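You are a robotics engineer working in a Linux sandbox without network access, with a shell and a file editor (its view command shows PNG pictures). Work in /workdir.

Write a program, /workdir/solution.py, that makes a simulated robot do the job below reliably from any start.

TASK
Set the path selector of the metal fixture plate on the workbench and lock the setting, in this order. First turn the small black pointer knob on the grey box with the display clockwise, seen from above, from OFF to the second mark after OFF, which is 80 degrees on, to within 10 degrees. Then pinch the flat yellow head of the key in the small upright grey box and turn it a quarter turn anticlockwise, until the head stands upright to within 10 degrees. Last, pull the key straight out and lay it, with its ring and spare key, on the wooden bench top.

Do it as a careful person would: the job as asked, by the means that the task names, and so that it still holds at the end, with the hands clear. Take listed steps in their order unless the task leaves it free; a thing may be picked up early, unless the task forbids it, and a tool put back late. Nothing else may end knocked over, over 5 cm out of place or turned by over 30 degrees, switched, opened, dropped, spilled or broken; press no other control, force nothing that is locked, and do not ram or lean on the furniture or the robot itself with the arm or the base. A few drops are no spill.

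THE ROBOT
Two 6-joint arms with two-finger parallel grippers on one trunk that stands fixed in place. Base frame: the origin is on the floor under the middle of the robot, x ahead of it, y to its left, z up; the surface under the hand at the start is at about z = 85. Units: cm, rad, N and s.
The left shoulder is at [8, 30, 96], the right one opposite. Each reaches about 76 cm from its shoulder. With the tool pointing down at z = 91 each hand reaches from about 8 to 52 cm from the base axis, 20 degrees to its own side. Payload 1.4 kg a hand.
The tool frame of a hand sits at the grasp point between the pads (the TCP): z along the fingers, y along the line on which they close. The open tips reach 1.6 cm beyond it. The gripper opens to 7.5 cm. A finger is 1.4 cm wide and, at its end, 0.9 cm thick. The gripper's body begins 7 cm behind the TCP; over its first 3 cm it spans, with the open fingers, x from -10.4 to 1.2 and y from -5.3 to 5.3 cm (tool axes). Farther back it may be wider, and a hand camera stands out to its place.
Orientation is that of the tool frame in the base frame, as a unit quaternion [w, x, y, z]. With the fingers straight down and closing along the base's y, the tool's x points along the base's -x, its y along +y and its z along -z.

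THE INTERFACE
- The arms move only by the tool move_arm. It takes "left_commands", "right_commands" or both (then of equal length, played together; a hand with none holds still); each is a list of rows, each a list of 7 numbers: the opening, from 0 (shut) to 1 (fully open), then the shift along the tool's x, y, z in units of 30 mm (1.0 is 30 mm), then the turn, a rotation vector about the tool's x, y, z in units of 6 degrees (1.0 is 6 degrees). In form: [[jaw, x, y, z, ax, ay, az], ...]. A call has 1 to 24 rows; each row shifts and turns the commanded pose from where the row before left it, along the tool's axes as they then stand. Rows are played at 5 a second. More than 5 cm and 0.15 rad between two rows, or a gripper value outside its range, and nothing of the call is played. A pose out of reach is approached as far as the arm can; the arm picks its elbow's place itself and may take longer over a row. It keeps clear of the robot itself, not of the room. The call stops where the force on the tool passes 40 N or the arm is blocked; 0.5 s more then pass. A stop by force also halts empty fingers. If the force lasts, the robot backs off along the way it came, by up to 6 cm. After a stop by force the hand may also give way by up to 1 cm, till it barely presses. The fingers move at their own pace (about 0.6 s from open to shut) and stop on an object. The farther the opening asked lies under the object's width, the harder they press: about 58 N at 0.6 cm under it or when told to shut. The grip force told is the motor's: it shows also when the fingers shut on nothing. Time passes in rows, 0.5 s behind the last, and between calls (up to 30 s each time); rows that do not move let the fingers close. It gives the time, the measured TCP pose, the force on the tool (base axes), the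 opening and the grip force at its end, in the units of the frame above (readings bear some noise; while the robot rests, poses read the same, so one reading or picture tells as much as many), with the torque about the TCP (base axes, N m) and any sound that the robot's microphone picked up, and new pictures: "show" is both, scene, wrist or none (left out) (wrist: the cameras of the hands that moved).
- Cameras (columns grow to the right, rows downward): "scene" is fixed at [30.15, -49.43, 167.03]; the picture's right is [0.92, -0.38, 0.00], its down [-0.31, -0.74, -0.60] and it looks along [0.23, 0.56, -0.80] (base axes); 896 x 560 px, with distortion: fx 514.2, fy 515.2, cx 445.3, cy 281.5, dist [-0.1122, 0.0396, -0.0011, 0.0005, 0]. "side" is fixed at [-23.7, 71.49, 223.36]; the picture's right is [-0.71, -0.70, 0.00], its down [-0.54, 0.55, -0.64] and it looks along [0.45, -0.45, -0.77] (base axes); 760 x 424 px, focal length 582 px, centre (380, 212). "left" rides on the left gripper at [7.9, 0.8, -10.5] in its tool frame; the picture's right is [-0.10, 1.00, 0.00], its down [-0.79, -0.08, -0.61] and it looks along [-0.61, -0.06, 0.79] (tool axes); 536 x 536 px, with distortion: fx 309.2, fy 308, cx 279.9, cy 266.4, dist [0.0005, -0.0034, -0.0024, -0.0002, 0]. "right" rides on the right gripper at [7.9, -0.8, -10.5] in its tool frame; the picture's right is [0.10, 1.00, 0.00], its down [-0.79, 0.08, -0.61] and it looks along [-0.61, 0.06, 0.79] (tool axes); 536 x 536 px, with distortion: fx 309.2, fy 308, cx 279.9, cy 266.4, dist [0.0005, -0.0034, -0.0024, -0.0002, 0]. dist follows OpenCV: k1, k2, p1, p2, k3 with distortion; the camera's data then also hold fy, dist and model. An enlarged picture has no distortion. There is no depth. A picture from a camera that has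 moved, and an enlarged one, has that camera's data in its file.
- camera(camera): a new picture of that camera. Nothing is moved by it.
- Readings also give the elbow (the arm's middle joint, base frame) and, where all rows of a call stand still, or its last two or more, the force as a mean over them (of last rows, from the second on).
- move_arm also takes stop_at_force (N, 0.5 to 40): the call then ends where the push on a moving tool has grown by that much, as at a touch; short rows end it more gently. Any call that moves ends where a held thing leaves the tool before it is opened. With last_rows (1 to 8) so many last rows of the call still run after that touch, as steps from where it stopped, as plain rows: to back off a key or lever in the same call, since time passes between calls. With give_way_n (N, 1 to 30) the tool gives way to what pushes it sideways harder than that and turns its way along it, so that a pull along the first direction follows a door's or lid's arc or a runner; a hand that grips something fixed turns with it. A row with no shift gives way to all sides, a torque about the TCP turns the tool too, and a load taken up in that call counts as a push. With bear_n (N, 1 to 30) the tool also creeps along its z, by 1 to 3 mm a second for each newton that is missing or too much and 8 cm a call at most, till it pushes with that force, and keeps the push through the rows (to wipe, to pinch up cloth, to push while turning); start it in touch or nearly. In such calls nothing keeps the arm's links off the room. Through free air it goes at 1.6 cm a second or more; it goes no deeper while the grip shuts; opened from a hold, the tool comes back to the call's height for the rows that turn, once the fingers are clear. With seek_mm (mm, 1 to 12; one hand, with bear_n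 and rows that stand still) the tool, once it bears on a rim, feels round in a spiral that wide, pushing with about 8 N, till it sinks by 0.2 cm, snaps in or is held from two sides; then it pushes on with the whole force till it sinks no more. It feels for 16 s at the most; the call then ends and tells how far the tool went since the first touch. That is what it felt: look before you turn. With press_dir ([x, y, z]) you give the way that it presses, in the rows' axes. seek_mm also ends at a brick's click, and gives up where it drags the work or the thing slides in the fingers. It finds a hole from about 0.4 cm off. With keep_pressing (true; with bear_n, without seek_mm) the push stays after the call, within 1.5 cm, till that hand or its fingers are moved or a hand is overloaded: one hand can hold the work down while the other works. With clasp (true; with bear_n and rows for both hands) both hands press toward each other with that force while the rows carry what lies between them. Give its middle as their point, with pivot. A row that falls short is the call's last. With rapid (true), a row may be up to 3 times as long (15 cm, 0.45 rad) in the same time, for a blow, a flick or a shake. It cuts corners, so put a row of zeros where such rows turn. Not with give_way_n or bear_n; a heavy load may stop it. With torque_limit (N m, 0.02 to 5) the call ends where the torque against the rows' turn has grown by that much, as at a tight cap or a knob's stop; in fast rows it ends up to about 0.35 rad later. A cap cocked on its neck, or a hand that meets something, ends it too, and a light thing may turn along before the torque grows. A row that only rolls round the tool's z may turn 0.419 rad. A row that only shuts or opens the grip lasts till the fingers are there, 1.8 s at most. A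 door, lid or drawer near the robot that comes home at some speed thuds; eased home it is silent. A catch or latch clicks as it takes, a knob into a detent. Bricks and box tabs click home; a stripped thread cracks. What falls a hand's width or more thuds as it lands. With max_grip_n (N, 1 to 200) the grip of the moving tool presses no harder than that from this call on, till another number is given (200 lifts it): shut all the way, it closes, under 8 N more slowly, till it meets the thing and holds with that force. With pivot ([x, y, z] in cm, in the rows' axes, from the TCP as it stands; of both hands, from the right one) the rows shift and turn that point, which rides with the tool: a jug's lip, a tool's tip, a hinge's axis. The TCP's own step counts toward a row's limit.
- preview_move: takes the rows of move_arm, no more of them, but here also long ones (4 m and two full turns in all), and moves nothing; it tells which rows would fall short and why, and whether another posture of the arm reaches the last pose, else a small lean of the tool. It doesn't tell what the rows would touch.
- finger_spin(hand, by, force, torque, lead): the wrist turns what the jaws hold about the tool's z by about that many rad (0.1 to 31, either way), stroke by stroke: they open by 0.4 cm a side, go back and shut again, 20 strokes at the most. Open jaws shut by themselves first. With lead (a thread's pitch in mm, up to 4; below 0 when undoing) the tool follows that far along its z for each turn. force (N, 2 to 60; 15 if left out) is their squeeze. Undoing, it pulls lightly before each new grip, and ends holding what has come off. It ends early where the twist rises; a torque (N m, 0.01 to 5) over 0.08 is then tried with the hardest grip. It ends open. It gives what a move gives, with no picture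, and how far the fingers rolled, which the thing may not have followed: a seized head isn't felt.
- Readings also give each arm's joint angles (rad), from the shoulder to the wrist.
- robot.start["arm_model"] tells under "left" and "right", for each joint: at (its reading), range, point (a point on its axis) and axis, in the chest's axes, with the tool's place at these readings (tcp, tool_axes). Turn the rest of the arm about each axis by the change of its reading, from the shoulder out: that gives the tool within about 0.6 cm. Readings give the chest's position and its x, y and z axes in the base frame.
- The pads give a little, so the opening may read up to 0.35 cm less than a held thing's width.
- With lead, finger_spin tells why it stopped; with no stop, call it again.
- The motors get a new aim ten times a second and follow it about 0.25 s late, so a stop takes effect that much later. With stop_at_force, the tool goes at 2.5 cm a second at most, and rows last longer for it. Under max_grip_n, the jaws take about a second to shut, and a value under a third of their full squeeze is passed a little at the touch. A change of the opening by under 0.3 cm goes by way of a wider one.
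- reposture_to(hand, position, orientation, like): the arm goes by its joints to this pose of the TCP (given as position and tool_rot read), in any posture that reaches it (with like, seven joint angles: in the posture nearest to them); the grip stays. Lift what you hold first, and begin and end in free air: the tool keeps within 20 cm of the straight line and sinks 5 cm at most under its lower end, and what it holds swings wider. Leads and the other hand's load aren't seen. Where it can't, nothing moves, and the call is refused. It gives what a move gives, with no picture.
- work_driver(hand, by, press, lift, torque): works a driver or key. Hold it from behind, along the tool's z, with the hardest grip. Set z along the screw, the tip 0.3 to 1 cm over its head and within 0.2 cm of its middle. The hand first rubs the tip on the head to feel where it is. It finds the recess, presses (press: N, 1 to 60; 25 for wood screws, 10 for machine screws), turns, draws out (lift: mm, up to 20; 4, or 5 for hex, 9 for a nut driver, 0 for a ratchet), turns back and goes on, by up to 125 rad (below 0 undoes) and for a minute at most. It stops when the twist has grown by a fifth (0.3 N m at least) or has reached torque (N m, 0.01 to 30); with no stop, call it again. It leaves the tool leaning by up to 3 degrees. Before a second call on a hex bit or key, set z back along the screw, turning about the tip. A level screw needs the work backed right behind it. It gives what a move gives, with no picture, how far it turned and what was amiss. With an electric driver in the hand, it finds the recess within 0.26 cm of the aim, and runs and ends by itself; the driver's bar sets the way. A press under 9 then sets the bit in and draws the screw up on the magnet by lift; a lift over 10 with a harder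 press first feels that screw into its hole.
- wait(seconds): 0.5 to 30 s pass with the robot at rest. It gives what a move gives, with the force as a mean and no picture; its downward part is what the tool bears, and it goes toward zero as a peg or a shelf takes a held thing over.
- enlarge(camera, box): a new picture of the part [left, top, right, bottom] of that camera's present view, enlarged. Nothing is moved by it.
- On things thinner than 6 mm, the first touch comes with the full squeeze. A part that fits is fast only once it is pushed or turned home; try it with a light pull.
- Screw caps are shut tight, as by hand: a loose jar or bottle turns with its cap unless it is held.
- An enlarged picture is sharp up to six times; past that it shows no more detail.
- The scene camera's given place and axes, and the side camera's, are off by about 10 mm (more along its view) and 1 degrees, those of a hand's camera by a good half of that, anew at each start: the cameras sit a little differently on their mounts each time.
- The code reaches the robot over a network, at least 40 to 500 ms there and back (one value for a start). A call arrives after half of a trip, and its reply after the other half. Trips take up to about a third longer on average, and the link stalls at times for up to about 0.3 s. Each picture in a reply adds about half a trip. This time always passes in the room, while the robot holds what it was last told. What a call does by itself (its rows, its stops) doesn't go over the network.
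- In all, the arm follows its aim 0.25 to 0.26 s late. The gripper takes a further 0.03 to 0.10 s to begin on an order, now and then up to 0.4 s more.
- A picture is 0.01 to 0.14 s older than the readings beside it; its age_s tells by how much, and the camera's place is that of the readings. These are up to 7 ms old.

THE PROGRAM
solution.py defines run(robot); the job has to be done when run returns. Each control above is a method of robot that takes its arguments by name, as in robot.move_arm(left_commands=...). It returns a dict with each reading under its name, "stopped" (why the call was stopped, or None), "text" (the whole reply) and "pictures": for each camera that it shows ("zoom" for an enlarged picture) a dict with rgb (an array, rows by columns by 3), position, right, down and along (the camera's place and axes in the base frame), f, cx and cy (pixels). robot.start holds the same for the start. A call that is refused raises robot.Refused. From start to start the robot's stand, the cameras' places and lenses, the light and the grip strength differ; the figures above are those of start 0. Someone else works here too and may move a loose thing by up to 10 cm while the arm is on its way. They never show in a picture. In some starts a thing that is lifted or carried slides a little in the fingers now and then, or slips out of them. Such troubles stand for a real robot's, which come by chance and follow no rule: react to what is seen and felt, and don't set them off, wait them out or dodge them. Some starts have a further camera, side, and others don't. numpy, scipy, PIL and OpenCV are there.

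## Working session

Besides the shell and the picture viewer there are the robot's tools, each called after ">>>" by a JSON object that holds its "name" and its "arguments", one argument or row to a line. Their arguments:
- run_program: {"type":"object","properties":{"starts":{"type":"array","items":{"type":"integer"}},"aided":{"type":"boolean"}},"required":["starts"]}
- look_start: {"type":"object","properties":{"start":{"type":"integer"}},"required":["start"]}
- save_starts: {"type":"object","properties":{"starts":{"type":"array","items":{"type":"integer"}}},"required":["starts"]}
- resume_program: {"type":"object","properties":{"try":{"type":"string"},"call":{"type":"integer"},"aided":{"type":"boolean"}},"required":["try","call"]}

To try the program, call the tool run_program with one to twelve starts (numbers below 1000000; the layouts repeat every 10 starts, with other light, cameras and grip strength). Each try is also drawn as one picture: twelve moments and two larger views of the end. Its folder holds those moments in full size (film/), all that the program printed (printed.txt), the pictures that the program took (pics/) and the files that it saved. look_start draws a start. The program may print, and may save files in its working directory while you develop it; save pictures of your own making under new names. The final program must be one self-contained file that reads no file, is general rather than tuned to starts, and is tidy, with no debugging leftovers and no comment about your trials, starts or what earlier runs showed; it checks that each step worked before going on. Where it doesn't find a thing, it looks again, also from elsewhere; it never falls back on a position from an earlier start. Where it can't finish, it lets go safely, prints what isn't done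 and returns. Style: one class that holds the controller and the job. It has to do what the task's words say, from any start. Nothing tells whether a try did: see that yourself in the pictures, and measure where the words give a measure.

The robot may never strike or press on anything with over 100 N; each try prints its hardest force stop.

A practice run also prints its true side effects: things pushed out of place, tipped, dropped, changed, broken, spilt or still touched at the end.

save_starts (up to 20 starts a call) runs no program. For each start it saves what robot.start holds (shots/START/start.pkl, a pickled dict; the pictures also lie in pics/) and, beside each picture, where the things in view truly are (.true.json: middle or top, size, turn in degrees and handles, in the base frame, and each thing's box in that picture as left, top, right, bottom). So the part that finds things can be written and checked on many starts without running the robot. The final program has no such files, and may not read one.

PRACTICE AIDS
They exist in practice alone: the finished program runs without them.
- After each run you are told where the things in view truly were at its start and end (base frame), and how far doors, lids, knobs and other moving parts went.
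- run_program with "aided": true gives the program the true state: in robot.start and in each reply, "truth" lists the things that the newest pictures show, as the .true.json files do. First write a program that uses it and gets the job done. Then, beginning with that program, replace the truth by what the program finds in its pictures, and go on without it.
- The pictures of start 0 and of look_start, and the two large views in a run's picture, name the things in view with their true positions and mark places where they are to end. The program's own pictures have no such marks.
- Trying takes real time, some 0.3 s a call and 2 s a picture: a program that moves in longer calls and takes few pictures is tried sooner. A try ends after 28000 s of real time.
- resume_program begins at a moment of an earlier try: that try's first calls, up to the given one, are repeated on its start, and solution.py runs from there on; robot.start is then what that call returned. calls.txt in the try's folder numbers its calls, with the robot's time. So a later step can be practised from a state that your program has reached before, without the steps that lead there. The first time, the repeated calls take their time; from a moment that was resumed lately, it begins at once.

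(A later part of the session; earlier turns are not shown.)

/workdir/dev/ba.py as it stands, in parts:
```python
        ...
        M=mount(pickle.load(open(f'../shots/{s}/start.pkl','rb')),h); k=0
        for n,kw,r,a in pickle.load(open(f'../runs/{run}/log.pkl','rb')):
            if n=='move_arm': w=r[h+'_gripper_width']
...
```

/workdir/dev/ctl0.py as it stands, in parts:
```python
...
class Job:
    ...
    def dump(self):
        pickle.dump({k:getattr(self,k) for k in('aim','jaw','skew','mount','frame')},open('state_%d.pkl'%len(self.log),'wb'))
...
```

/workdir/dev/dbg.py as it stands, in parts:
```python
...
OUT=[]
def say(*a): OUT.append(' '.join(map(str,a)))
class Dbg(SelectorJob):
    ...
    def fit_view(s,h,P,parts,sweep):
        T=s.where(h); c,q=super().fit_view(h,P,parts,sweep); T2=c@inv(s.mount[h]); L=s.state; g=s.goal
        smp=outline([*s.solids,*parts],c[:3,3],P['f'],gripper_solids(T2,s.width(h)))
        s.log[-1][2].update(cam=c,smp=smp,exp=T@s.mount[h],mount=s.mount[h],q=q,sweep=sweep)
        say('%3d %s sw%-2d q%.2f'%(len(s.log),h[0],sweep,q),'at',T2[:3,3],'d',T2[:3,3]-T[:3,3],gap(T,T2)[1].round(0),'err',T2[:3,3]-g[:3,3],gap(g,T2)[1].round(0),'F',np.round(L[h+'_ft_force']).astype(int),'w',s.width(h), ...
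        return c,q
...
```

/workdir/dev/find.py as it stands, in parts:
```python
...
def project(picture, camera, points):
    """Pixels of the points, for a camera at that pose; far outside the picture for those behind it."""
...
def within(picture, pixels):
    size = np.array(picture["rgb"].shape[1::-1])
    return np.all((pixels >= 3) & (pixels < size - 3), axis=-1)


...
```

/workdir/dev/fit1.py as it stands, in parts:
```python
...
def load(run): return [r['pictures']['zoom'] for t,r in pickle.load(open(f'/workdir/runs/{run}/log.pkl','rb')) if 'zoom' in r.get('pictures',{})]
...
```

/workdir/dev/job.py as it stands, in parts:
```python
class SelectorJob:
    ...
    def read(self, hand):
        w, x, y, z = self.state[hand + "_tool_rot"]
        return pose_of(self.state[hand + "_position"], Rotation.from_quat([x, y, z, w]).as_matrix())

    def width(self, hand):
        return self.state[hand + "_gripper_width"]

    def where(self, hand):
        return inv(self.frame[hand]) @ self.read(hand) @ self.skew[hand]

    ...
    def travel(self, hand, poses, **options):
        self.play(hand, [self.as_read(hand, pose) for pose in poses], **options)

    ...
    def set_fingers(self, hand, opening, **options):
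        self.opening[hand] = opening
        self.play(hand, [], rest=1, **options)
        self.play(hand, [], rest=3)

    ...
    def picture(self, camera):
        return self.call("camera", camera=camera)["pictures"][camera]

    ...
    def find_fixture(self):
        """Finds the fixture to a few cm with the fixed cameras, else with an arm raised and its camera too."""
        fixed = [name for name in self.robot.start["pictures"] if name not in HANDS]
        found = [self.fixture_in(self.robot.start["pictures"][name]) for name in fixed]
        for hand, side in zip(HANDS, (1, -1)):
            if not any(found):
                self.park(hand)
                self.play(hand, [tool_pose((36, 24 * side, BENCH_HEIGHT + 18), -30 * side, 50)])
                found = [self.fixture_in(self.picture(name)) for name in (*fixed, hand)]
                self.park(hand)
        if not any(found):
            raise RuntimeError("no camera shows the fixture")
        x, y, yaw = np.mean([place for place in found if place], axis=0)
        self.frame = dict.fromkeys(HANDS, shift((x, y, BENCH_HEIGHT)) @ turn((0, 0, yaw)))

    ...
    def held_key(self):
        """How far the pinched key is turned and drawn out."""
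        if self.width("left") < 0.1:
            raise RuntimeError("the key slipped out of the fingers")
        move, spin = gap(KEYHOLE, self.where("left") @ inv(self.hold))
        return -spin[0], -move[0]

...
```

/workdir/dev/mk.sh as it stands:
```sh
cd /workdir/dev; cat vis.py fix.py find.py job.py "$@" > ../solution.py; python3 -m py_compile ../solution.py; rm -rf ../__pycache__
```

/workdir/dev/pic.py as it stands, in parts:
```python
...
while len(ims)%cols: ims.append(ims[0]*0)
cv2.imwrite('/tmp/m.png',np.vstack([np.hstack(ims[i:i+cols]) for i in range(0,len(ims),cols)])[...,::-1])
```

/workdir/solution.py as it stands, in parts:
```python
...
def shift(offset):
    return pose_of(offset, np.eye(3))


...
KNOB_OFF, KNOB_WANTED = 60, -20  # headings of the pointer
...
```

View /workdir/runs/011_start0/film.png

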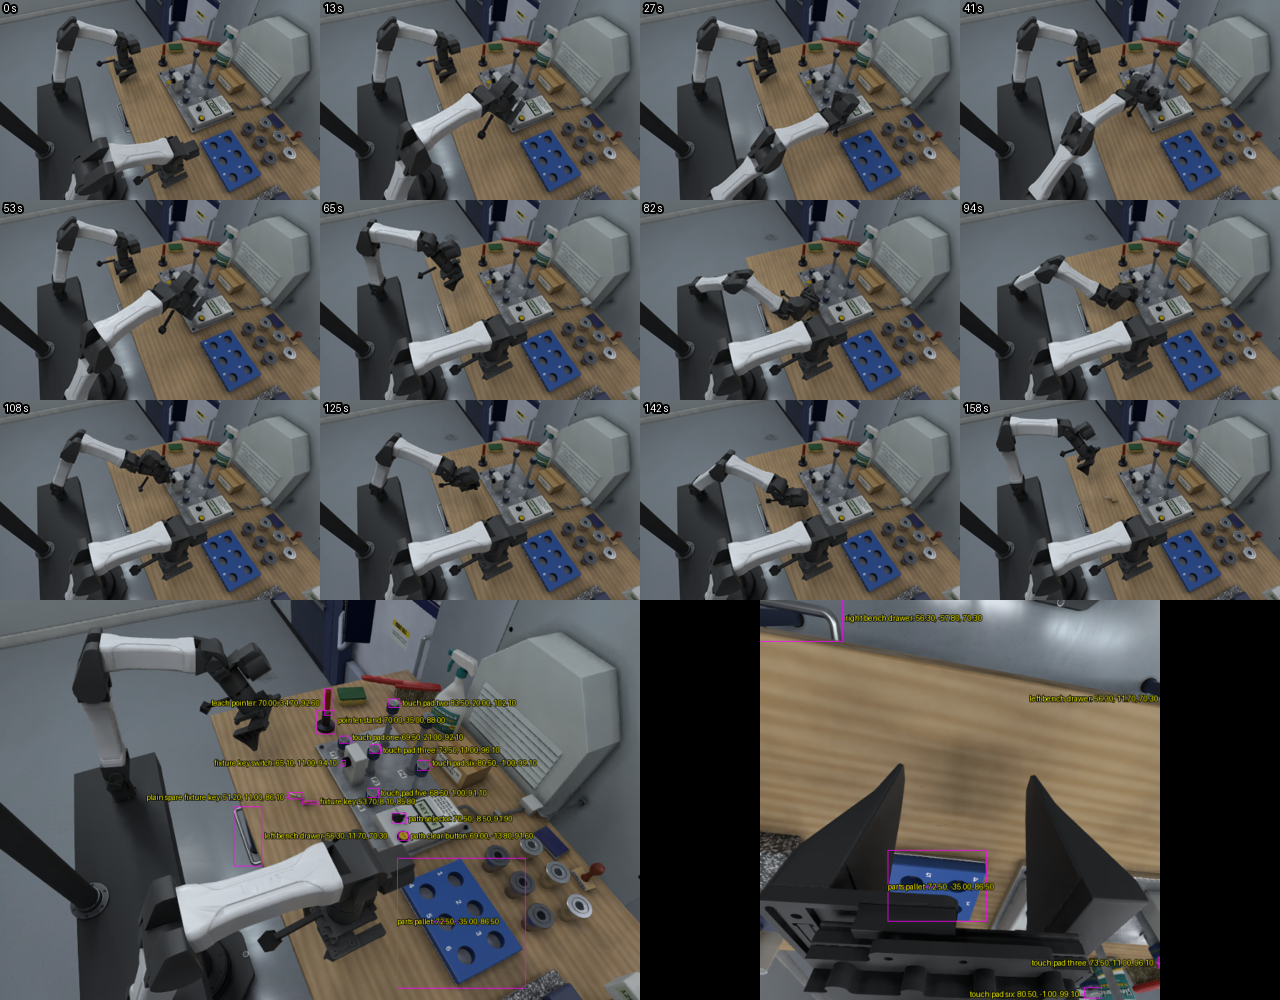

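```bash
cd /workdir/dev; cat > model.py <<'E'
import os
_d=os.path.dirname(os.path.abspath(__file__))
for _f in ('vis','fix','find','job'): exec(open(f'{_d}/{_f}.py').read())
def draw(P,cam,smp,k=1,col=(255,0,0),im=None):
    if im is None:
        im=cv2.resize(P['rgb'],None,fx=k,fy=k,interpolation=cv2.INTER_CUBIC); im=(255*(im/255.)**0.75).astype(np.uint8)
    for u in project(P,cam,smp[:,:3]):
        if within(P,u): cv2.circle(im,(int(((u[0]+.5)*k-.5)*16),int(((u[1]+.5)*k-.5)*16)),14,col,-1,cv2.LINE_AA,4)
    return im
def origin(s): return np.array([[63,5,85],[58,0,85],[58,5,85]][[0,1,2,0,1,2,0,1,2,0][s%10]],float)
E
cat > endv.py <<'E'
import sys,pickle
from model import *
ims=[]
for run in sys.argv[2:]:
    L=pickle.load(open(f'../runs/{run}/log.pkl','rb')); R=[r for n,kw,r,_ in L if 'cam' in r and kw['camera']=='left']
    held=[r for r in R if r['left_gripper_width']<1][-1]
    for r,p in ((held,(-10,4,1.5)),(R[-2],(-10,4,1)),(R[-1],(-10,4,1))):
        P=r['pictures']['left']; u=project(P,r['cam'],p); h=P['f']*5/np.linalg.norm(p-r['cam'][:3,3])
        im=cv2.getRectSubPix(P['rgb'],(int(2*h),int(2*h)),tuple(map(float,u)))[::-1,::-1]
        ims.append(cv2.putText(cv2.resize(im,(330,330),interpolation=cv2.INTER_CUBIC),run,(5,20),0,.6,(255,255,0),2))
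cols=int(sys.argv[1])
while len(ims)%cols: ims.append(ims[0]*0)
cv2.imwrite('/tmp/m.png',np.vstack([np.hstack(ims[i:i+cols]) for i in range(0,len(ims),cols)])[...,::-1])
E
python endv.py 3 011_start0 011_start4; cat ../runs/011_start4/trace.txt | cut -c1-150 | tail -22
```

```text
 47 l sw0  q0.83 at [-0.95  5.35 10.72] d [-0.14 -0.03  0.17] [-0.  1. -0.] err [ 0.01 -0.08  0.01] [-1.  0.  1.] F [ 5 -5  1] w 0.3 
KEY 70 68.9
   >> 48 ['heard: click']
 49 l sw0  q0.80 at [-0.95  6.16 10.82] d [-0.14  0.    0.19] [-0.  0. -0.] err [ 0.01 -0.07  0.03] [-1.  0.  0.] F [ 2 -3  1] w 0.3 
KEY 98 97.2
 51 l sw0  q0.83 at [-0.96  6.07 10.82] d [0.1  0.18 0.01] [ 0. -0. -0.] err [-0.01  0.04  0.02] [ 1.  0. -1.] F [-4  3 -3] w 0.3 
KEY 91 92.2
 53 l sw0  q0.82 at [-1.    6.04 10.77] d [ 0.07  0.05 -0.12] [-0. -0.  0.] err [ 0.67 -0.03 -0.03] [-0. -1. -0.] F [ 8 -3 -1] w 0.3 
 55 l sw0  q0.82 at [-1.22  6.04 10.84] d [ 0.01 -0.01  0.03] [0. 0. 0.] err [ 0.45 -0.03  0.04] [ 0. -1. -1.] F [11 -3 -3] w 0.3 
 57 l sw0  q0.83 at [-1.8   6.05 10.88] d [-0.07  0.01  0.01] [-0.  0.  0.] err [-0.13 -0.01  0.08] [ 0.  0. -0.] F [ 8 -4 -3] w 0.3 
   >> 58 ['heard: pop']
 59 l sw0  q0.79 at [-4.34  6.19 11.02] d [ 0.04 -0.06  0.01] [ 0. -0.  0.] err [-0.61  0.12  0.22] [-1.  1.  1.] F [ 8 -3  0] w 0.3 
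 61 l sw0  q0.78 at [-5.61  6.05 10.76] d [-0.05 -0.    0.08] [ 0. -0. -0.] err [-0.19 -0.01 -0.04] [-0.  0. -0.] F [ 4 -1  2] w 0.3 
 63 l sw0  q0.86 at [-10.7    7.85   8.72] d [-0.08 -0.02 -0.16] [ 0.  0. -0.] err [-0.15  0.11 -0.08] [ 1. -0. -1.] F [-3  6 -1] w 0.3 
 65 l sw0  q0.88 at [-10.54   6.32   7.06] d [ 0.05  0.04 -0.04] [-0.  0.  0.] err [0.01 0.08 0.17] [-0.  0.  0.] F [-4  5  0] w 0.3 
 67 l sw0  q0.86 at [-10.46   4.26   5.05] d [ 0.05  0.07 -0.03] [-0.  0. -0.] err [ 0.09  0.02 -0.24] [-0.  0. -0.] F [-2  4  0] w 0.3 
 69 l sw0  q0.83 at [-10.65   2.63   3.68] d [ 0.02 -0.02 -0.03] [ 0.  0. -0.] err [-0.09 -0.11 -0.32] [-0.  0.  0.] F [-6  8  0] w 0.3 
 71 l sw0  q0.80 at [-10.41   1.84   2.8 ] d [ 0.09  0.01 -0.03] [-0.  0.  0.] err [ 0.15 -0.21 -0.29] [-0.  0.  0.] F [-3  6  0] w 0.3 
 73 fingers left 1.9 -> 1.91 0.2 at [-10.38   1.9    2.82] 
 77 l sw9  q0.86 at [-20.31   7.55  14.33] d [-0.33 -0.36  0.49] [ 0. -0. -0.] err [-0.31 -0.45  0.33] [-0. -0.  0.] F [ 1 -2  0] w 7.51 
 80 l sw9  q0.79 at [-18.08  18.86  14.23] d [-0.32 -0.02  0.35] [ 0. -1. -1.] err [-0.08 -0.14  0.23] [ 0. -1. -1.] F [ 5 -2  1] w 7.51 
FIND None [-11.01   2.95   1.7 ] (-11, 7) Traceback (most recent call last):
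  File "/workdir/dev/endv.py", line 6, in <module>
    held=[r for r in R if r['left_gripper_width']<1][-1]
                          ~^^^^^^^^^^^^^^^^^^^^^^
KeyError: 'left_gripper_width'
```

View /tmp/m.png

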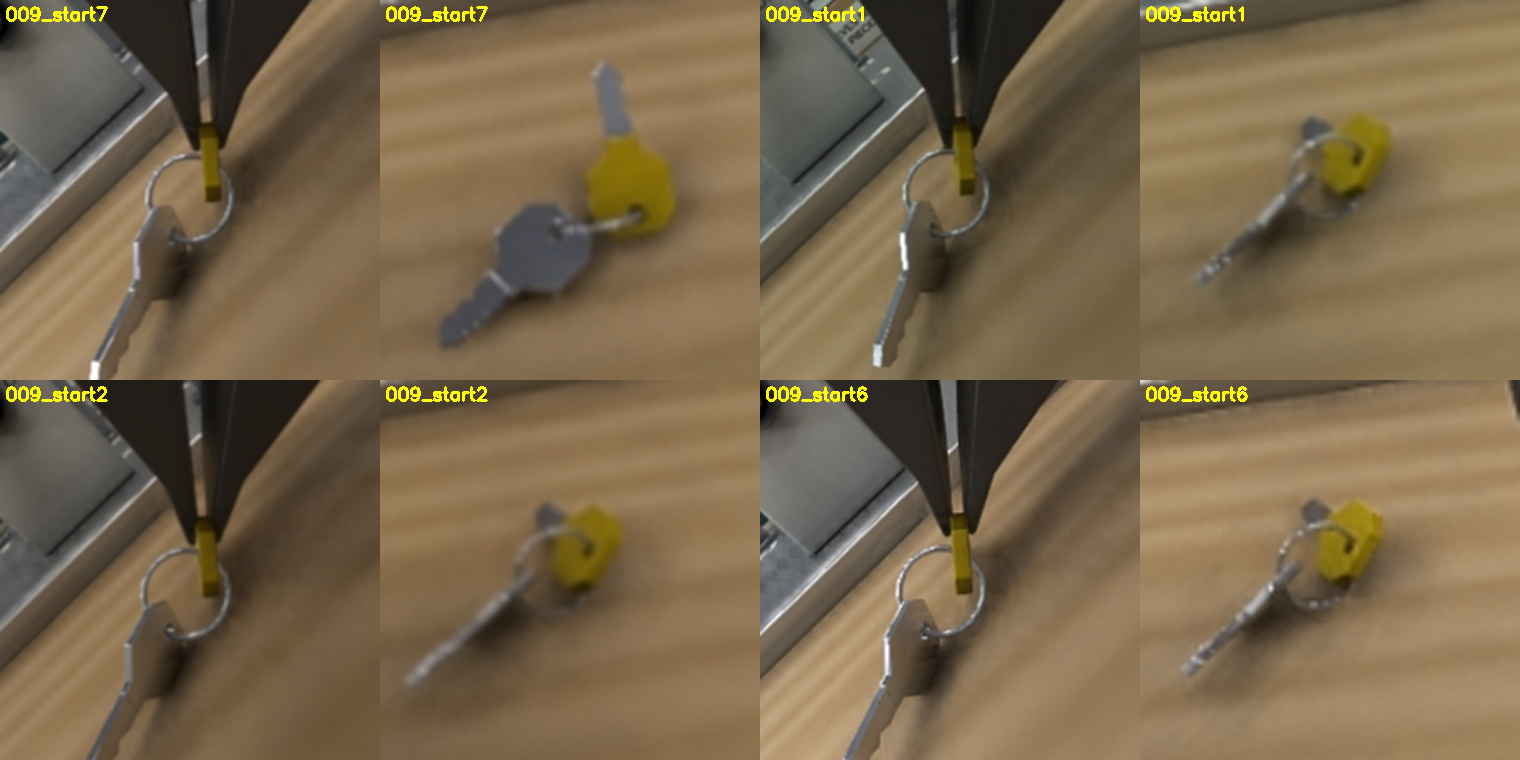

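```bash
cd /workdir/dev; sed -i "s/update(cam=c,/update(w=s.width(h),cam=c,/" dbg.py; sed -i "s/held=\[r for r in R if r\['left_gripper_width'\]<1\]\[-1\]/held=([r for r in R if r.get('w',9)<1] or R[:-2])[-1]/" endv.py; python endv.py 3 011_start0 011_start4
```

```text
(no output)
```

View /tmp/m.png

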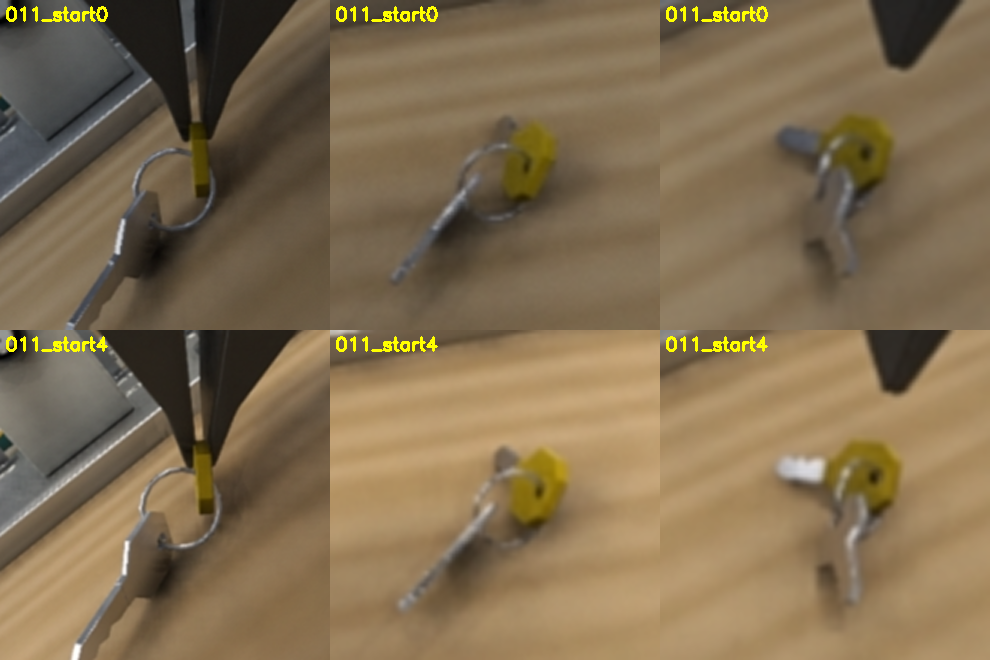

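```bash
cd /workdir/dev; sed -i 's/tool_pose((36, 24 \* side, BENCH_HEIGHT + 18), -30 \* side, 50)/tool_pose((38, 22 * side, BENCH_HEIGHT + 32), -25 * side, 55)/' job.py
cat > inj_t.py <<'E'


class Inj(Dbg):
    def once(s,name):
        if name in s.faults: s.faults.remove(name); say('FAULT',name); print('FAULT',name); return True
    def fixture_in(s,P):
        r=super().fixture_in(P); say('FIXTURE',P['rgb'].shape,r)
        if 'blind' in s.faults and P['rgb'].shape[0]!=536: return None
        if 'blind2' in s.faults and (P['rgb'].shape[0]!=536 or P['position'][1]>0): return None
        return r
    def turn_knob(s,start):
        global KNOB_WANTED
        if s.once('short'): KNOB_WANTED=8
        elif s.once('over'): KNOB_WANTED=-34
        try: super().turn_knob(start)
        finally: KNOB_WANTED=-20
    def drop(s): s.set_fingers('left',1.5); s.set_fingers('left',0)
    def lose(s):
        s.set_fingers('left',1.5); raise RuntimeError('injected')
    def twist_key(s,w,t):
        if w==70 and s.once('midturn'): s.lose()
        if w==91 and s.once('endturn'): s.lose()
        return super().twist_key(w,t)
    def step_to(s,h,p):
        super().step_to(h,p)
        if h=='left' and s.hold is not None and s.width('left')<.6 and 'turn the key' not in s.to_do and s.where(h)[2,3]>9:
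            out=s.held_key()[1]
            if out>.6 and s.once('halfout'): s.lose()
            if out>2.5 and s.once('drop3'): s.drop()
    def set_down(s,release):
        if s.once('drophigh'): s.travel('left',[shift((-2,0,0))@s.where('left')]); s.drop()
        if s.once('onplate'):
            s.travel('left',[shift((0,-5.5,0))@s.where('left')]); s.travel('left',[shift((4.5,0,-1))@s.where('left')],step=1); s.drop()
        if s.once('near'): release=shift((7.5,0,0))@release
        super().set_down(release)
def run(robot):
    j=Inj(robot); j.faults=list(FAULTS[round(float(np.sum(robot.start['pictures']['scene']['position'])),1)])
    try: j.run()
    finally: pickle.dump(j.log,open('log.pkl','wb')); open('trace.txt','w').write('\n'.join(OUT)+'\n')
E
cat > inj.py <<'E'
# python inj.py START:fault,fault ...   builds solution.py with injected faults (starts must be saved in shots/)
import sys,pickle,os,numpy as np
F={}
for a in sys.argv[1:]:
    n,f=a.split(':'); S=pickle.load(open(f'/workdir/shots/{n}/start.pkl','rb'))
    F[round(float(np.sum(S['pictures']['scene']['position'])),1)]=f.split(',')
open('/workdir/dev/inj_f.py','w').write(f'FAULTS={F}\n'); print(F)
os.system('sh /workdir/dev/mk.sh dbg.py inj_f.py inj_t.py')
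E
python inj.py 5:blind,short,midturn,drop3 11:blind2,over,halfout,drophigh
```

```text
{117.5: ['blind', 'short', 'midturn', 'drop3'], 146.6: ['blind2', 'over', 'halfout', 'drophigh']}
```

>>> {"name": "run_program", "arguments": {
  "starts": [5,11],
  "aided": true
}}

```text
start 5: the program ran to its end; ended at 303 s after 176 calls; force stops 0; side effects: none; picture: runs/012_start5/film.png
truly, at the start (base frame, cm): path selector middle [65.5, -8.5, 91.9], turned to 0.0 degrees (shut 0.0, open 120.0); fixture key switch middle [60.1, 11.0, 94.1], turned to 90.0 degrees (shut 0.0, open 90.0); plain spare fixture key middle [57.1, 11.1, 90.9], turned to 0.0 degrees (shut 0.0, open 80.0); fixture key ring middle [57.1, 11.0, 93.0], turned to 88.7 degrees (shut 0.0, open 360.0); pointer stand middle [65.0, 35.0, 88.0], turned -90.0 degrees; teach pointer middle [65.0, 34.7, 92.6], turned -90.0 degrees; touch pad one middle [64.5, 21.0, 92.1], slid to -0.0 (shut 0.0, open 0.5); fixture key middle [58.7, 11.0, 94.1], turned -3.0 degrees; parts pallet middle [67.5, -35.0, 86.5], turned -90.0 degrees; left bench drawer middle [51.3, 11.7, 70.3], slid to 0.0 (shut 0.0, open 40.0); path clear button middle [64.0, -13.8, 91.6], slid to -0.0 (shut 0.0, open 0.4); right bench drawer middle [51.3, -57.8, 70.3], slid to 0.0 (shut 0.0, open 40.0); touch pad three middle [68.5, 11.0, 96.1], slid to -0.0 (shut 0.0, open 0.5); touch pad five middle [63.5, 1.0, 91.1], slid to -0.0 (shut 0.0, open 0.5); granite surface plate middle [68.5, -61.0, 87.0], turned -90.0 degrees; touch pad two middle [78.5, 20.0, 102.1], slid to -0.0 (shut 0.0, open 0.5)
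truly, at the end (base frame, cm): path selector middle [65.5, -8.5, 91.9], turned to 78.3 degrees (shut 0.0, open 120.0); fixture key switch middle [60.1, 11.0, 94.1], turned to 0.2 degrees (shut 0.0, open 90.0); plain spare fixture key middle [43.9, 9.1, 85.9], turned to 80.0 degrees (shut 0.0, open 80.0); fixture key middle [46.0, 10.3, 85.7], turned -121.0 degrees; fixture key ring middle [45.4, 8.5, 86.1], turned to 14.9 degrees (shut 0.0, open 360.0); touch pad one middle [64.5, 21.0, 92.1], slid to -0.0 (shut 0.0, open 0.5); teach pointer middle [65.0, 34.7, 92.6], turned -90.0 degrees; pointer stand middle [65.0, 35.0, 88.0], turned -90.0 degrees; path clear button middle [64.0, -13.8, 91.6], slid to -0.0 (shut 0.0, open 0.4); parts pallet middle [67.5, -35.0, 86.5], turned -90.0 degrees; touch pad three middle [68.5, 11.0, 96.1], slid to -0.0 (shut 0.0, open 0.5); left bench drawer middle [51.3, 11.7, 70.3], slid to 0.0 (shut 0.0, open 40.0); touch pad five middle [63.5, 1.0, 91.1], slid to -0.0 (shut 0.0, open 0.5); touch pad two middle [78.5, 20.0, 102.1], slid to -0.0 (shut 0.0, open 0.5); right bench drawer middle [51.3, -57.8, 70.3], slid to 0.0 (shut 0.0, open 40.0); touch pad six middle [75.5, -1.0, 99.1], slid to -0.0 (shut 0.0, open 0.5)
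truly, parts that move: path selector turns from 0 (shut) to 120 (open) degrees: 0 at the start, 0 to 78.3 on the way, 78.3 at the end; fixture key switch turns from 0 (shut) to 90 (open) degrees: 90 at the start, 0.2 to 90 on the way, 0.2 at the end; plain spare fixture key turns from 0 (shut) to 80 (open) degrees: 0 at the start, -0.5 to 80 on the way, 80 at the end; fixture key ring turns from 0 (shut) to 360 (open) degrees: 88.7 at the start, -5.6 to 88.7 on the way, 14.9 at the end; touch pad one slides from 0 (shut) to 5 (open) mm: -0 at the start, -0 to -0 on the way, -0 at the end; left bench drawer slides from 0 (shut) to 400 (open) mm: 0 at the start, 0 to 0 on the way, 0 at the end; path clear button slides from 0 (shut) to 4 (open) mm: -0 at the start, -0 to -0 on the way, -0 at the end; right bench drawer slides from 0 (shut) to 400 (open) mm: 0 at the start, 0 to 0 on the way, 0 at the end
FAULT short
set the selector: 80 degrees from OFF
FAULT midturn
Trouble with the key: injected
turn the key: 93 degrees
FAULT drop3
Trouble with the key: the key slipped out of the fingers
Trouble with the key: the fingers closed beside the key
lay the key on the bench: 12 cm from the plate

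start 11: the program ran to its end; ended at 301 s after 169 calls; force stops 0; side effects: none; picture: runs/012_start11/film.png
truly, at the start (base frame, cm): path selector middle [65.5, -13.5, 91.9], turned to 0.0 degrees (shut 0.0, open 120.0); fixture key switch middle [60.1, 6.0, 94.1], turned to 90.0 degrees (shut 0.0, open 90.0); pointer stand middle [65.0, 30.0, 88.0], turned -90.0 degrees; teach pointer middle [65.0, 29.7, 92.6], turned -90.0 degrees; path clear button middle [64.0, -18.8, 91.6], slid to -0.0 (shut 0.0, open 0.4); touch pad one middle [64.5, 16.0, 92.1], slid to -0.0 (shut 0.0, open 0.5); plain spare fixture key middle [57.1, 6.1, 90.9], turned to 0.0 degrees (shut 0.0, open 80.0); parts pallet middle [67.5, -40.0, 86.5], turned -90.0 degrees; fixture key middle [58.7, 6.0, 94.1], turned -3.0 degrees; left bench drawer middle [51.3, 6.7, 70.3], slid to 0.0 (shut 0.0, open 40.0); touch pad five middle [63.5, -4.0, 91.1], slid to -0.0 (shut 0.0, open 0.5); touch pad three middle [68.5, 6.0, 96.1], slid to -0.0 (shut 0.0, open 0.5); sponge middle [79.0, 40.0, 86.6]; dull sleeve middle [83.0, -32.0, 88.1], turned -90.0 degrees; touch pad two middle [78.5, 15.0, 102.1], slid to -0.0 (shut 0.0, open 0.5); touch pad six middle [75.5, -6.0, 99.1], slid to -0.0 (shut 0.0, open 0.5)
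truly, at the end (base frame, cm): path selector middle [65.5, -13.5, 91.9], turned to 79.9 degrees (shut 0.0, open 120.0); fixture key switch middle [60.1, 6.0, 94.1], turned to 0.2 degrees (shut 0.0, open 90.0); plain spare fixture key middle [48.4, 5.4, 85.4], turned to -43.8 degrees (shut 0.0, open 80.0); fixture key ring middle [47.8, 3.6, 86.1], turned to 109.8 degrees (shut 0.0, open 360.0); fixture key middle [46.5, 2.2, 86.0], turned 80.0 degrees; touch pad one middle [64.5, 16.0, 92.1], slid to -0.0 (shut 0.0, open 0.5); path clear button middle [64.0, -18.8, 91.6], slid to -0.0 (shut 0.0, open 0.4); teach pointer middle [65.0, 29.7, 92.6], turned -90.0 degrees; pointer stand middle [65.0, 30.0, 88.0], turned -90.0 degrees; touch pad three middle [68.5, 6.0, 96.1], slid to -0.0 (shut 0.0, open 0.5); parts pallet middle [67.5, -40.0, 86.5], turned -90.0 degrees; left bench drawer middle [51.3, 6.7, 70.3], slid to 0.0 (shut 0.0, open 40.0); touch pad five middle [63.5, -4.0, 91.1], slid to -0.0 (shut 0.0, open 0.5); touch pad two middle [78.5, 15.0, 102.1], slid to -0.0 (shut 0.0, open 0.5); touch pad six middle [75.5, -6.0, 99.1], slid to -0.0 (shut 0.0, open 0.5); dull sleeve middle [83.0, -32.0, 88.1], turned -90.0 degrees
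truly, parts that move: path selector turns from 0 (shut) to 120 (open) degrees: 0 at the start, 0 to 93.5 on the way, 79.9 at the end; fixture key switch turns from 0 (shut) to 90 (open) degrees: 90 at the start, 0.2 to 90 on the way, 0.2 at the end; path clear button slides from 0 (shut) to 4 (open) mm: -0 at the start, -0 to -0 on the way, -0 at the end; touch pad one slides from 0 (shut) to 5 (open) mm: -0 at the start, -0 to -0 on the way, -0 at the end; plain spare fixture key turns from 0 (shut) to 80 (open) degrees: 0 at the start, -80 to 80 on the way, -43.8 at the end; left bench drawer slides from 0 (shut) to 400 (open) mm: 0 at the start, 0 to 0 on the way, 0 at the end; touch pad five slides from 0 (shut) to 5 (open) mm: -0 at the start, -0 to -0 on the way, -0 at the end; touch pad three slides from 0 (shut) to 5 (open) mm: -0 at the start, -0 to -0 on the way, -0 at the end
FAULT over
set the selector: 80 degrees from OFF
turn the key: 92 degrees
FAULT halfout
Trouble with the key: injected
turn the key: 93 degrees
pull the key out: ok
FAULT drophigh
Trouble with the key: the key slipped out of the fingers
lay the key on the bench: 11 cm from the plate
```

```bash
cd /workdir; grep -E "FIXTURE|FAULT|KNOB|KEY|FIND|fingers|>>" runs/012_start5/trace.txt | cut -c1-170; echo; grep -E "FIXTURE|FAULT|KNOB|KEY|FIND|fingers|>>" runs/012_start11/trace.txt | cut -c1-170; echo; sed -n '/FAULT drop3/,$p' runs/012_start5/trace.txt | grep " sw" | cut -c1-210
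```

```text
FIXTURE (560, 896, 3) (np.float64(58.45570177879772), np.float64(5.536400674617063), np.float64(-0.10189335393943838))
FIXTURE (424, 760, 3) (np.float64(57.910940060564045), np.float64(4.191386877425948), np.float64(-0.4550131241575532))
FIXTURE (560, 896, 3) (np.float64(58.45829167238689), np.float64(5.533473876315121), np.float64(-0.07931411830876739))
FIXTURE (424, 760, 3) (np.float64(57.92401527938347), np.float64(4.192914050279995), np.float64(-0.4760789868356469))
FIXTURE (536, 536, 3) (np.float64(54.169859854121), np.float64(5.274236322581906), np.float64(0.457011335519079))
KNOB 60.0  T[0.0, 90.0, 88.7, 0.0] [58.7, 11.0, 94.1]
FAULT short
 20 fingers right 0.0 -> 0.9 39.4 at [  7.37 -13.5    8.08]  T[10.0, 90.0, 88.7, 0.0] [58.7, 11.0, 94.1]
   >> 21 ['heard: click']
 23 fingers right 2.6 -> 2.6 0.3 at [  7.42 -13.56   8.22]  T[50.1, 90.0, 88.7, 0.0] [58.7, 11.0, 94.1]
KNOB 10.0  T[49.1, 90.0, 88.7, 0.0] [58.7, 11.0, 94.1]
 39 fingers right 0.0 -> 0.89 21.3 at [  7.04 -13.51   8.19]  T[49.3, 90.0, 88.7, 0.0] [58.7, 11.0, 94.1]
   >> 40 ['heard: click']
 42 fingers right 2.6 -> 2.62 0.0 at [  7.18 -13.4    8.29]  T[78.3, 90.0, 88.7, 0.0] [58.7, 11.0, 94.1]
KNOB -20.0  T[78.3, 90.0, 88.7, 0.0] [58.7, 11.0, 94.1]
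FIND (np.float64(0.0), np.float64(0.0)) None (-11, 3)  T[78.3, 90.0, 88.7, 0.0] [58.7, 11.0, 94.1]
 66 fingers left 0.0 -> 0.33 56.9 at [-0.91  4.46  9.09]  T[78.3, 90.0, 66.1, -0.4] [58.7, 11.0, 94.1]
KEY 20 17.2
KEY 45 41.6
FAULT midturn
 73 fingers left 1.5 -> 1.48 0.0 at [-0.77  4.74  9.96]  T[78.3, 60.0, 53.0, -0.2] [58.7, 11.0, 94.1]
 76 fingers left 2.2 -> 2.18 0.1 at [-0.79  4.73  9.91]  T[78.3, 60.0, 53.0, -0.2] [58.7, 11.0, 94.1]
FIND (np.float64(39.0), np.float64(0.0)) None (-11, 3)  T[78.3, 60.0, 53.0, -0.2] [58.7, 11.0, 94.1]
 96 fingers left 0.0 -> 0.3 56.4 at [-0.9   4.97  9.99]  T[78.3, 59.9, 50.4, -0.1] [58.7, 11.0, 94.1]
KEY 45 44.0
KEY 70 68.0
   >> 102 ['heard: click']
KEY 98 97.2
KEY 91 93.1
   >> 112 ['heard: pop']
FAULT drop3
114 fingers left 1.5 -> 1.49 0.1 at [-4.37  6.6  10.46]  T[78.3, 0.2, -0.8, 80.0] [56.0, 11.1, 85.7]
116 fingers left 0.0 -> 0.0 44.0 at [-4.37  6.59 10.47]  T[78.3, 0.2, -0.8, 80.0] [56.0, 11.1, 85.7]
120 fingers left 2.2 -> 2.22 0.0 at [-4.35  6.73 10.46]  T[78.3, 0.2, -0.8, 80.0] [56.0, 11.1, 85.7]
FIND None [-1.71  5.18  1.06] (-11, 3)  T[78.3, 0.2, -0.8, 80.0] [56.0, 11.1, 85.7]
137 fingers left 0.0 -> 0.0 0.0 at [-1.37  6.5   3.39]  T[78.3, 0.2, 9.2, 80.0] [56.2, 13.3, 85.7]
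140 fingers left 2.2 -> 2.18 0.1 at [-1.68  6.3   3.52]  T[78.3, 0.2, 9.2, 80.0] [56.2, 13.3, 85.7]
FIND None [-1.4   7.43  1.02] (-11, 3)  T[78.3, 0.2, 9.2, 80.0] [56.2, 13.3, 85.7]
155 fingers left 0.0 -> 2.4 27.8 at [-1.82  7.23  1.82]  T[78.3, 0.2, 18.9, 80.0] [55.8, 13.1, 85.6]
168 fingers left 4.0 -> 3.97 0.1 at [-11.43   3.16   2.72]  T[78.3, 0.2, 14.9, 80.0] [46.0, 10.3, 85.7]
FIND None [-11.89   4.42   1.13] (-11, 11)  T[78.3, 0.2, 14.9, 80.0] [46.0, 10.3, 85.7]

FIXTURE (560, 896, 3) (np.float64(57.50346750614612), np.float64(0.5195118900878697), np.float64(0.9728658963491209))
FIXTURE (424, 760, 3) (np.float64(57.88932024250066), np.float64(0.10732223512520989), np.float64(-0.018524303140531787))
FIXTURE (560, 896, 3) (np.float64(57.506130734516795), np.float64(0.521957182712633), np.float64(0.9775415561468255))
FIXTURE (424, 760, 3) (np.float64(57.87630715103422), np.float64(0.12787298479280196), np.float64(-0.019666507480581765))
FIXTURE (536, 536, 3) (np.float64(58.428978443347034), np.float64(-1.6811611954633783), np.float64(0.3892309782345581))
FIXTURE (560, 896, 3) (np.float64(57.495894037151324), np.float64(0.5227537477734359), np.float64(1.012213269116259))
FIXTURE (424, 760, 3) (np.float64(57.893974717181635), np.float64(0.10081980456443773), np.float64(-0.009075347622451484))
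FIXTURE (536, 536, 3) (np.float64(58.984455314204155), np.float64(0.6259315331763098), np.float64(3.913743617408028))
KNOB 60.0  T[0.0, 90.0, 88.7, 0.0] [58.7, 6.0, 94.1]
FAULT over
 26 fingers right 0.0 -> 0.87 37.9 at [  7.32 -13.66   8.06]  T[9.9, 90.0, 88.7, 0.0] [58.7, 6.0, 94.1]
   >> 27 ['heard: click, click']
 29 fingers right 2.6 -> 2.64 0.2 at [  7.35 -13.25   8.66]  T[93.5, 90.0, 88.7, 0.0] [58.7, 6.0, 94.1]
KNOB -36.0  T[93.5, 90.0, 88.7, 0.0] [58.7, 6.0, 94.1]
   >> 42 ['heard: click']
 43 fingers right 0.0 -> 0.9 21.7 at [  7.34 -13.39   8.07]  T[79.9, 90.0, 88.7, 0.0] [58.7, 6.0, 94.1]
 46 fingers right 2.6 -> 2.6 0.1 at [  7.34 -13.34   8.14]  T[79.9, 90.0, 88.7, 0.0] [58.7, 6.0, 94.1]
KNOB -20.0  T[79.9, 90.0, 88.7, 0.0] [58.7, 6.0, 94.1]
FIND (np.float64(0.0), np.float64(0.0)) None (-11, 3)  T[79.9, 90.0, 88.7, 0.0] [58.7, 6.0, 94.1]
 69 fingers left 0.0 -> 0.31 55.0 at [-1.   4.4  9.1]  T[79.9, 90.0, 69.0, -0.2] [58.7, 6.0, 94.1]
KEY 20 18.2
KEY 45 43.3
KEY 70 68.7
   >> 77 ['heard: click']
KEY 98 97.6
KEY 91 92.5
FAULT halfout
 87 fingers left 1.5 -> 1.5 0.1 at [-2.11  6.12 11.39]  T[79.9, 0.3, -2.5, -5.7] [57.7, 6.0, 93.8]
 90 fingers left 2.2 -> 2.22 0.0 at [-2.02  6.19 11.35]  T[79.9, 0.3, -2.5, -5.7] [57.7, 6.0, 93.8]
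FIND (np.float64(96.0), np.float64(1.7999999999999998)) None (-11, 3)  T[79.9, 0.3, -2.5, -5.7] [57.7, 6.0, 93.8]
110 fingers left 0.0 -> 0.3 55.1 at [-2.87  6.18 10.32]  T[79.9, 0.3, -5.9, -6.4] [57.7, 6.0, 93.8]
KEY 98 97.2
KEY 91 92.8
   >> 116 ['heard: pop']
FAULT drophigh
126 fingers left 1.5 -> 1.49 0.1 at [-7.62  6.4   9.65]  T[79.9, 0.2, -25.1, 80.0] [52.8, 0.7, 85.7]
128 fingers left 0.0 -> 0.0 42.5 at [-7.67  6.45  9.78]  T[79.9, 0.2, -25.1, 80.0] [52.8, 0.7, 85.7]
133 fingers left 2.2 -> 2.18 0.0 at [-10.91   7.98   8.98]  T[79.9, 0.2, -25.1, 80.0] [52.8, 0.7, 85.7]
FIND None [-4.26  1.35  0.98] (-11, 3)  T[79.9, 0.2, -25.1, 80.0] [52.8, 0.7, 85.7]
148 fingers left 0.0 -> 2.4 26.5 at [-4.91  1.7   1.92]  T[79.9, 0.2, -33.0, 80.0] [52.9, 1.0, 85.5]
161 fingers left 4.0 -> 4.0 0.1 at [-11.03   3.14   2.88]  T[79.9, 0.2, 109.8, -43.8] [46.5, 2.2, 86.0]
FIND None [-10.8    2.58   1.57] (-11, 11)  T[79.9, 0.2, 109.8, -43.8] [46.5, 2.2, 86.0]

117 l sw0  q0.79 at [-4.39  6.59 10.5 ] d [-0.02 -0.01  0.02] [-0. -0. -0.] err [-0.67  0.5   0.05] [-1.  1.  1.] F [ 2 -2  0] w 0.0  T[78.3, 0.2, -0.8, 80.0] [56.0, 11.1, 85.7]
123 l sw9  q0.86 at [-19.39   7.91  12.79] d [ 0.66 -0.4  -0.93] [ 0. -0.  1.] err [ 0.61 -0.09 -1.21] [-1. -0.  0.] F [ 0 -1  0] w 7.44  T[78.3, 0.2, -0.8, 80.0] [56.0, 11.1, 85.7]
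126 l sw9  q0.81 at [-18.43  19.77  13.53] d [-0.13  0.57  0.11] [-3.  2.  2.] err [-0.43  0.77 -0.47] [-3.  2.  1.] F [-6 -1 -3] w 7.44  T[78.3, 0.2, -0.8, 80.0] [56.0, 11.1, 85.7]
129 l sw6  q0.82 at [-8.46  5.54  8.49] d [-0.01 -0.34  0.3 ] [ 1. -1. -0.] err [-0.3   0.1   0.44] [ 1. -1. -0.] F [0 3 2] w 4.44  T[78.3, 0.2, -0.8, 80.0] [56.0, 11.1, 85.7]
131 l sw0  q0.77 at [-3.43  5.43  4.66] d [-0.02 -0.15  0.03] [0. 0. 0.] err [-0.27 -0.01 -0.19] [ 0.  1. -0.] F [-9  2 -1] w 4.44  T[78.3, 0.2, -0.8, 80.0] [56.0, 11.1, 85.7]
133 l sw0  q0.79 at [-2.41  5.52  3.48] d [-0.08  0.05  0.04] [-0.  0. -0.] err [-0.25  0.07  1.43] [-0.  0.  0.] F [-11   3   5] w 4.42  T[78.3, 0.2, -0.5, 78.6] [56.1, 11.1, 85.7]
135 l sw0  q0.79 at [-2.34  5.49  3.44] d [-0.01  0.    0.06] [ 0. -0.  0.] err [-0.17  0.05  1.39] [-0. -0.  0.] F [-11   2  13] w 4.41  T[78.3, 0.2, -0.5, 78.6] [56.1, 11.1, 85.7]
143 l sw9  q0.84 at [-19.5    8.03  13.43] d [ 0.2  -0.1  -0.49] [ 2. -1. -1.] err [ 0.5   0.03 -0.57] [ 2. -1. -1.] F [-2  2 -2] w 7.49  T[78.3, 0.2, 9.2, 80.0] [56.2, 13.3, 85.7]
146 l sw9  q0.82 at [-18.23  19.71  13.81] d [-0.09  0.56 -0.01] [-3.  2.  1.] err [-0.23  0.71 -0.19] [-3.  2.  1.] F [ 1 -1  0] w 7.49  T[78.3, 0.2, 9.2, 80.0] [56.2, 13.3, 85.7]
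149 l sw6  q0.76 at [-8.37  7.7   8.51] d [-0.11 -0.29  0.38] [ 2. -2. -1.] err [-0.46  0.18  0.46] [ 3. -1. -1.] F [-7  4 -1] w 4.5  T[78.3, 0.2, 9.2, 80.0] [56.2, 13.3, 85.7]
151 l sw0  q0.70 at [-2.91  7.17  4.74] d [-0.03 -0.28  0.08] [-0.  0. -0.] err [ 0.   -0.35 -0.11] [-0.  0. -0.] F [-5  2  0] w 4.5  T[78.3, 0.2, 9.2, 80.0] [56.2, 13.3, 85.7]
153 l sw0  q0.72 at [-1.71  7.6   1.88] d [ 0.28 -0.   -0.06] [-1. -0. -0.] err [ 0.2   0.08 -0.17] [-1.  0. -0.] F [ 2 -1  2] w 4.5  T[78.3, 0.2, 13.5, 72.2] [56.4, 13.3, 85.9]
158 l sw0  q0.79 at [-11.93   9.22   7.87] d [-0.27  0.18 -0.11] [ 0. -0.  0.] err [-0.41  0.43 -0.58] [1. 1. 0.] F [ 6 -2  0] w 2.39  T[78.3, 0.2, 18.7, 80.0] [46.0, 15.2, 91.6]
160 l sw0  q0.79 at [-11.83   7.32   6.22] d [-0.   -0.07  0.03] [ 0. -0. -0.] err [-0.32  0.03 -0.33] [0. 0. 0.] F [-1  1  1] w 2.39  T[78.3, 0.2, 18.7, 80.0] [46.1, 13.3, 90.0]
162 l sw0  q0.84 at [-11.73   5.43   4.61] d [-0.01 -0.03 -0.05] [0. 0. 0.] err [-0.22  0.14 -0.34] [-0.  1.  0.] F [0 1 1] w 2.39  T[78.3, 0.2, 18.6, 80.0] [46.2, 11.4, 88.4]
164 l sw0  q0.86 at [-11.55   3.69   3.59] d [ 0.05 -0.02 -0.02] [ 0. -0. -0.] err [-0.03 -0.1  -0.06] [ 0.  0. -0.] F [-4  3 -1] w 2.39  T[78.3, 0.2, 18.6, 80.0] [46.4, 9.6, 87.5]
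166 l sw0  q0.83 at [-11.44   3.1    2.79] d [ 0.02 -0.05  0.06] [ 0. -0. -0.] err [0.07 0.01 0.04] [ 0.  0. -0.] F [-1  0  1] w 2.39  T[78.3, 0.2, 18.6, 80.0] [46.5, 9.1, 86.6]
172 l sw9  q0.86 at [-19.52   7.74  13.37] d [ 0.08 -0.21 -0.38] [0. 0. 0.] err [ 0.48 -0.26 -0.63] [-0. -0.  1.] F [ 4 -3  2] w 7.47  T[78.3, 0.2, 14.9, 80.0] [46.0, 10.3, 85.7]
175 l sw9  q0.82 at [-18.01  19.92  13.66] d [-0.06  0.83  0.06] [-3.  2.  1.] err [-0.01  0.92 -0.34] [-3.  3.  1.] F [-1 -1 -4] w 7.47  T[78.3, 0.2, 14.9, 80.0] [46.0, 10.3, 85.7]
```

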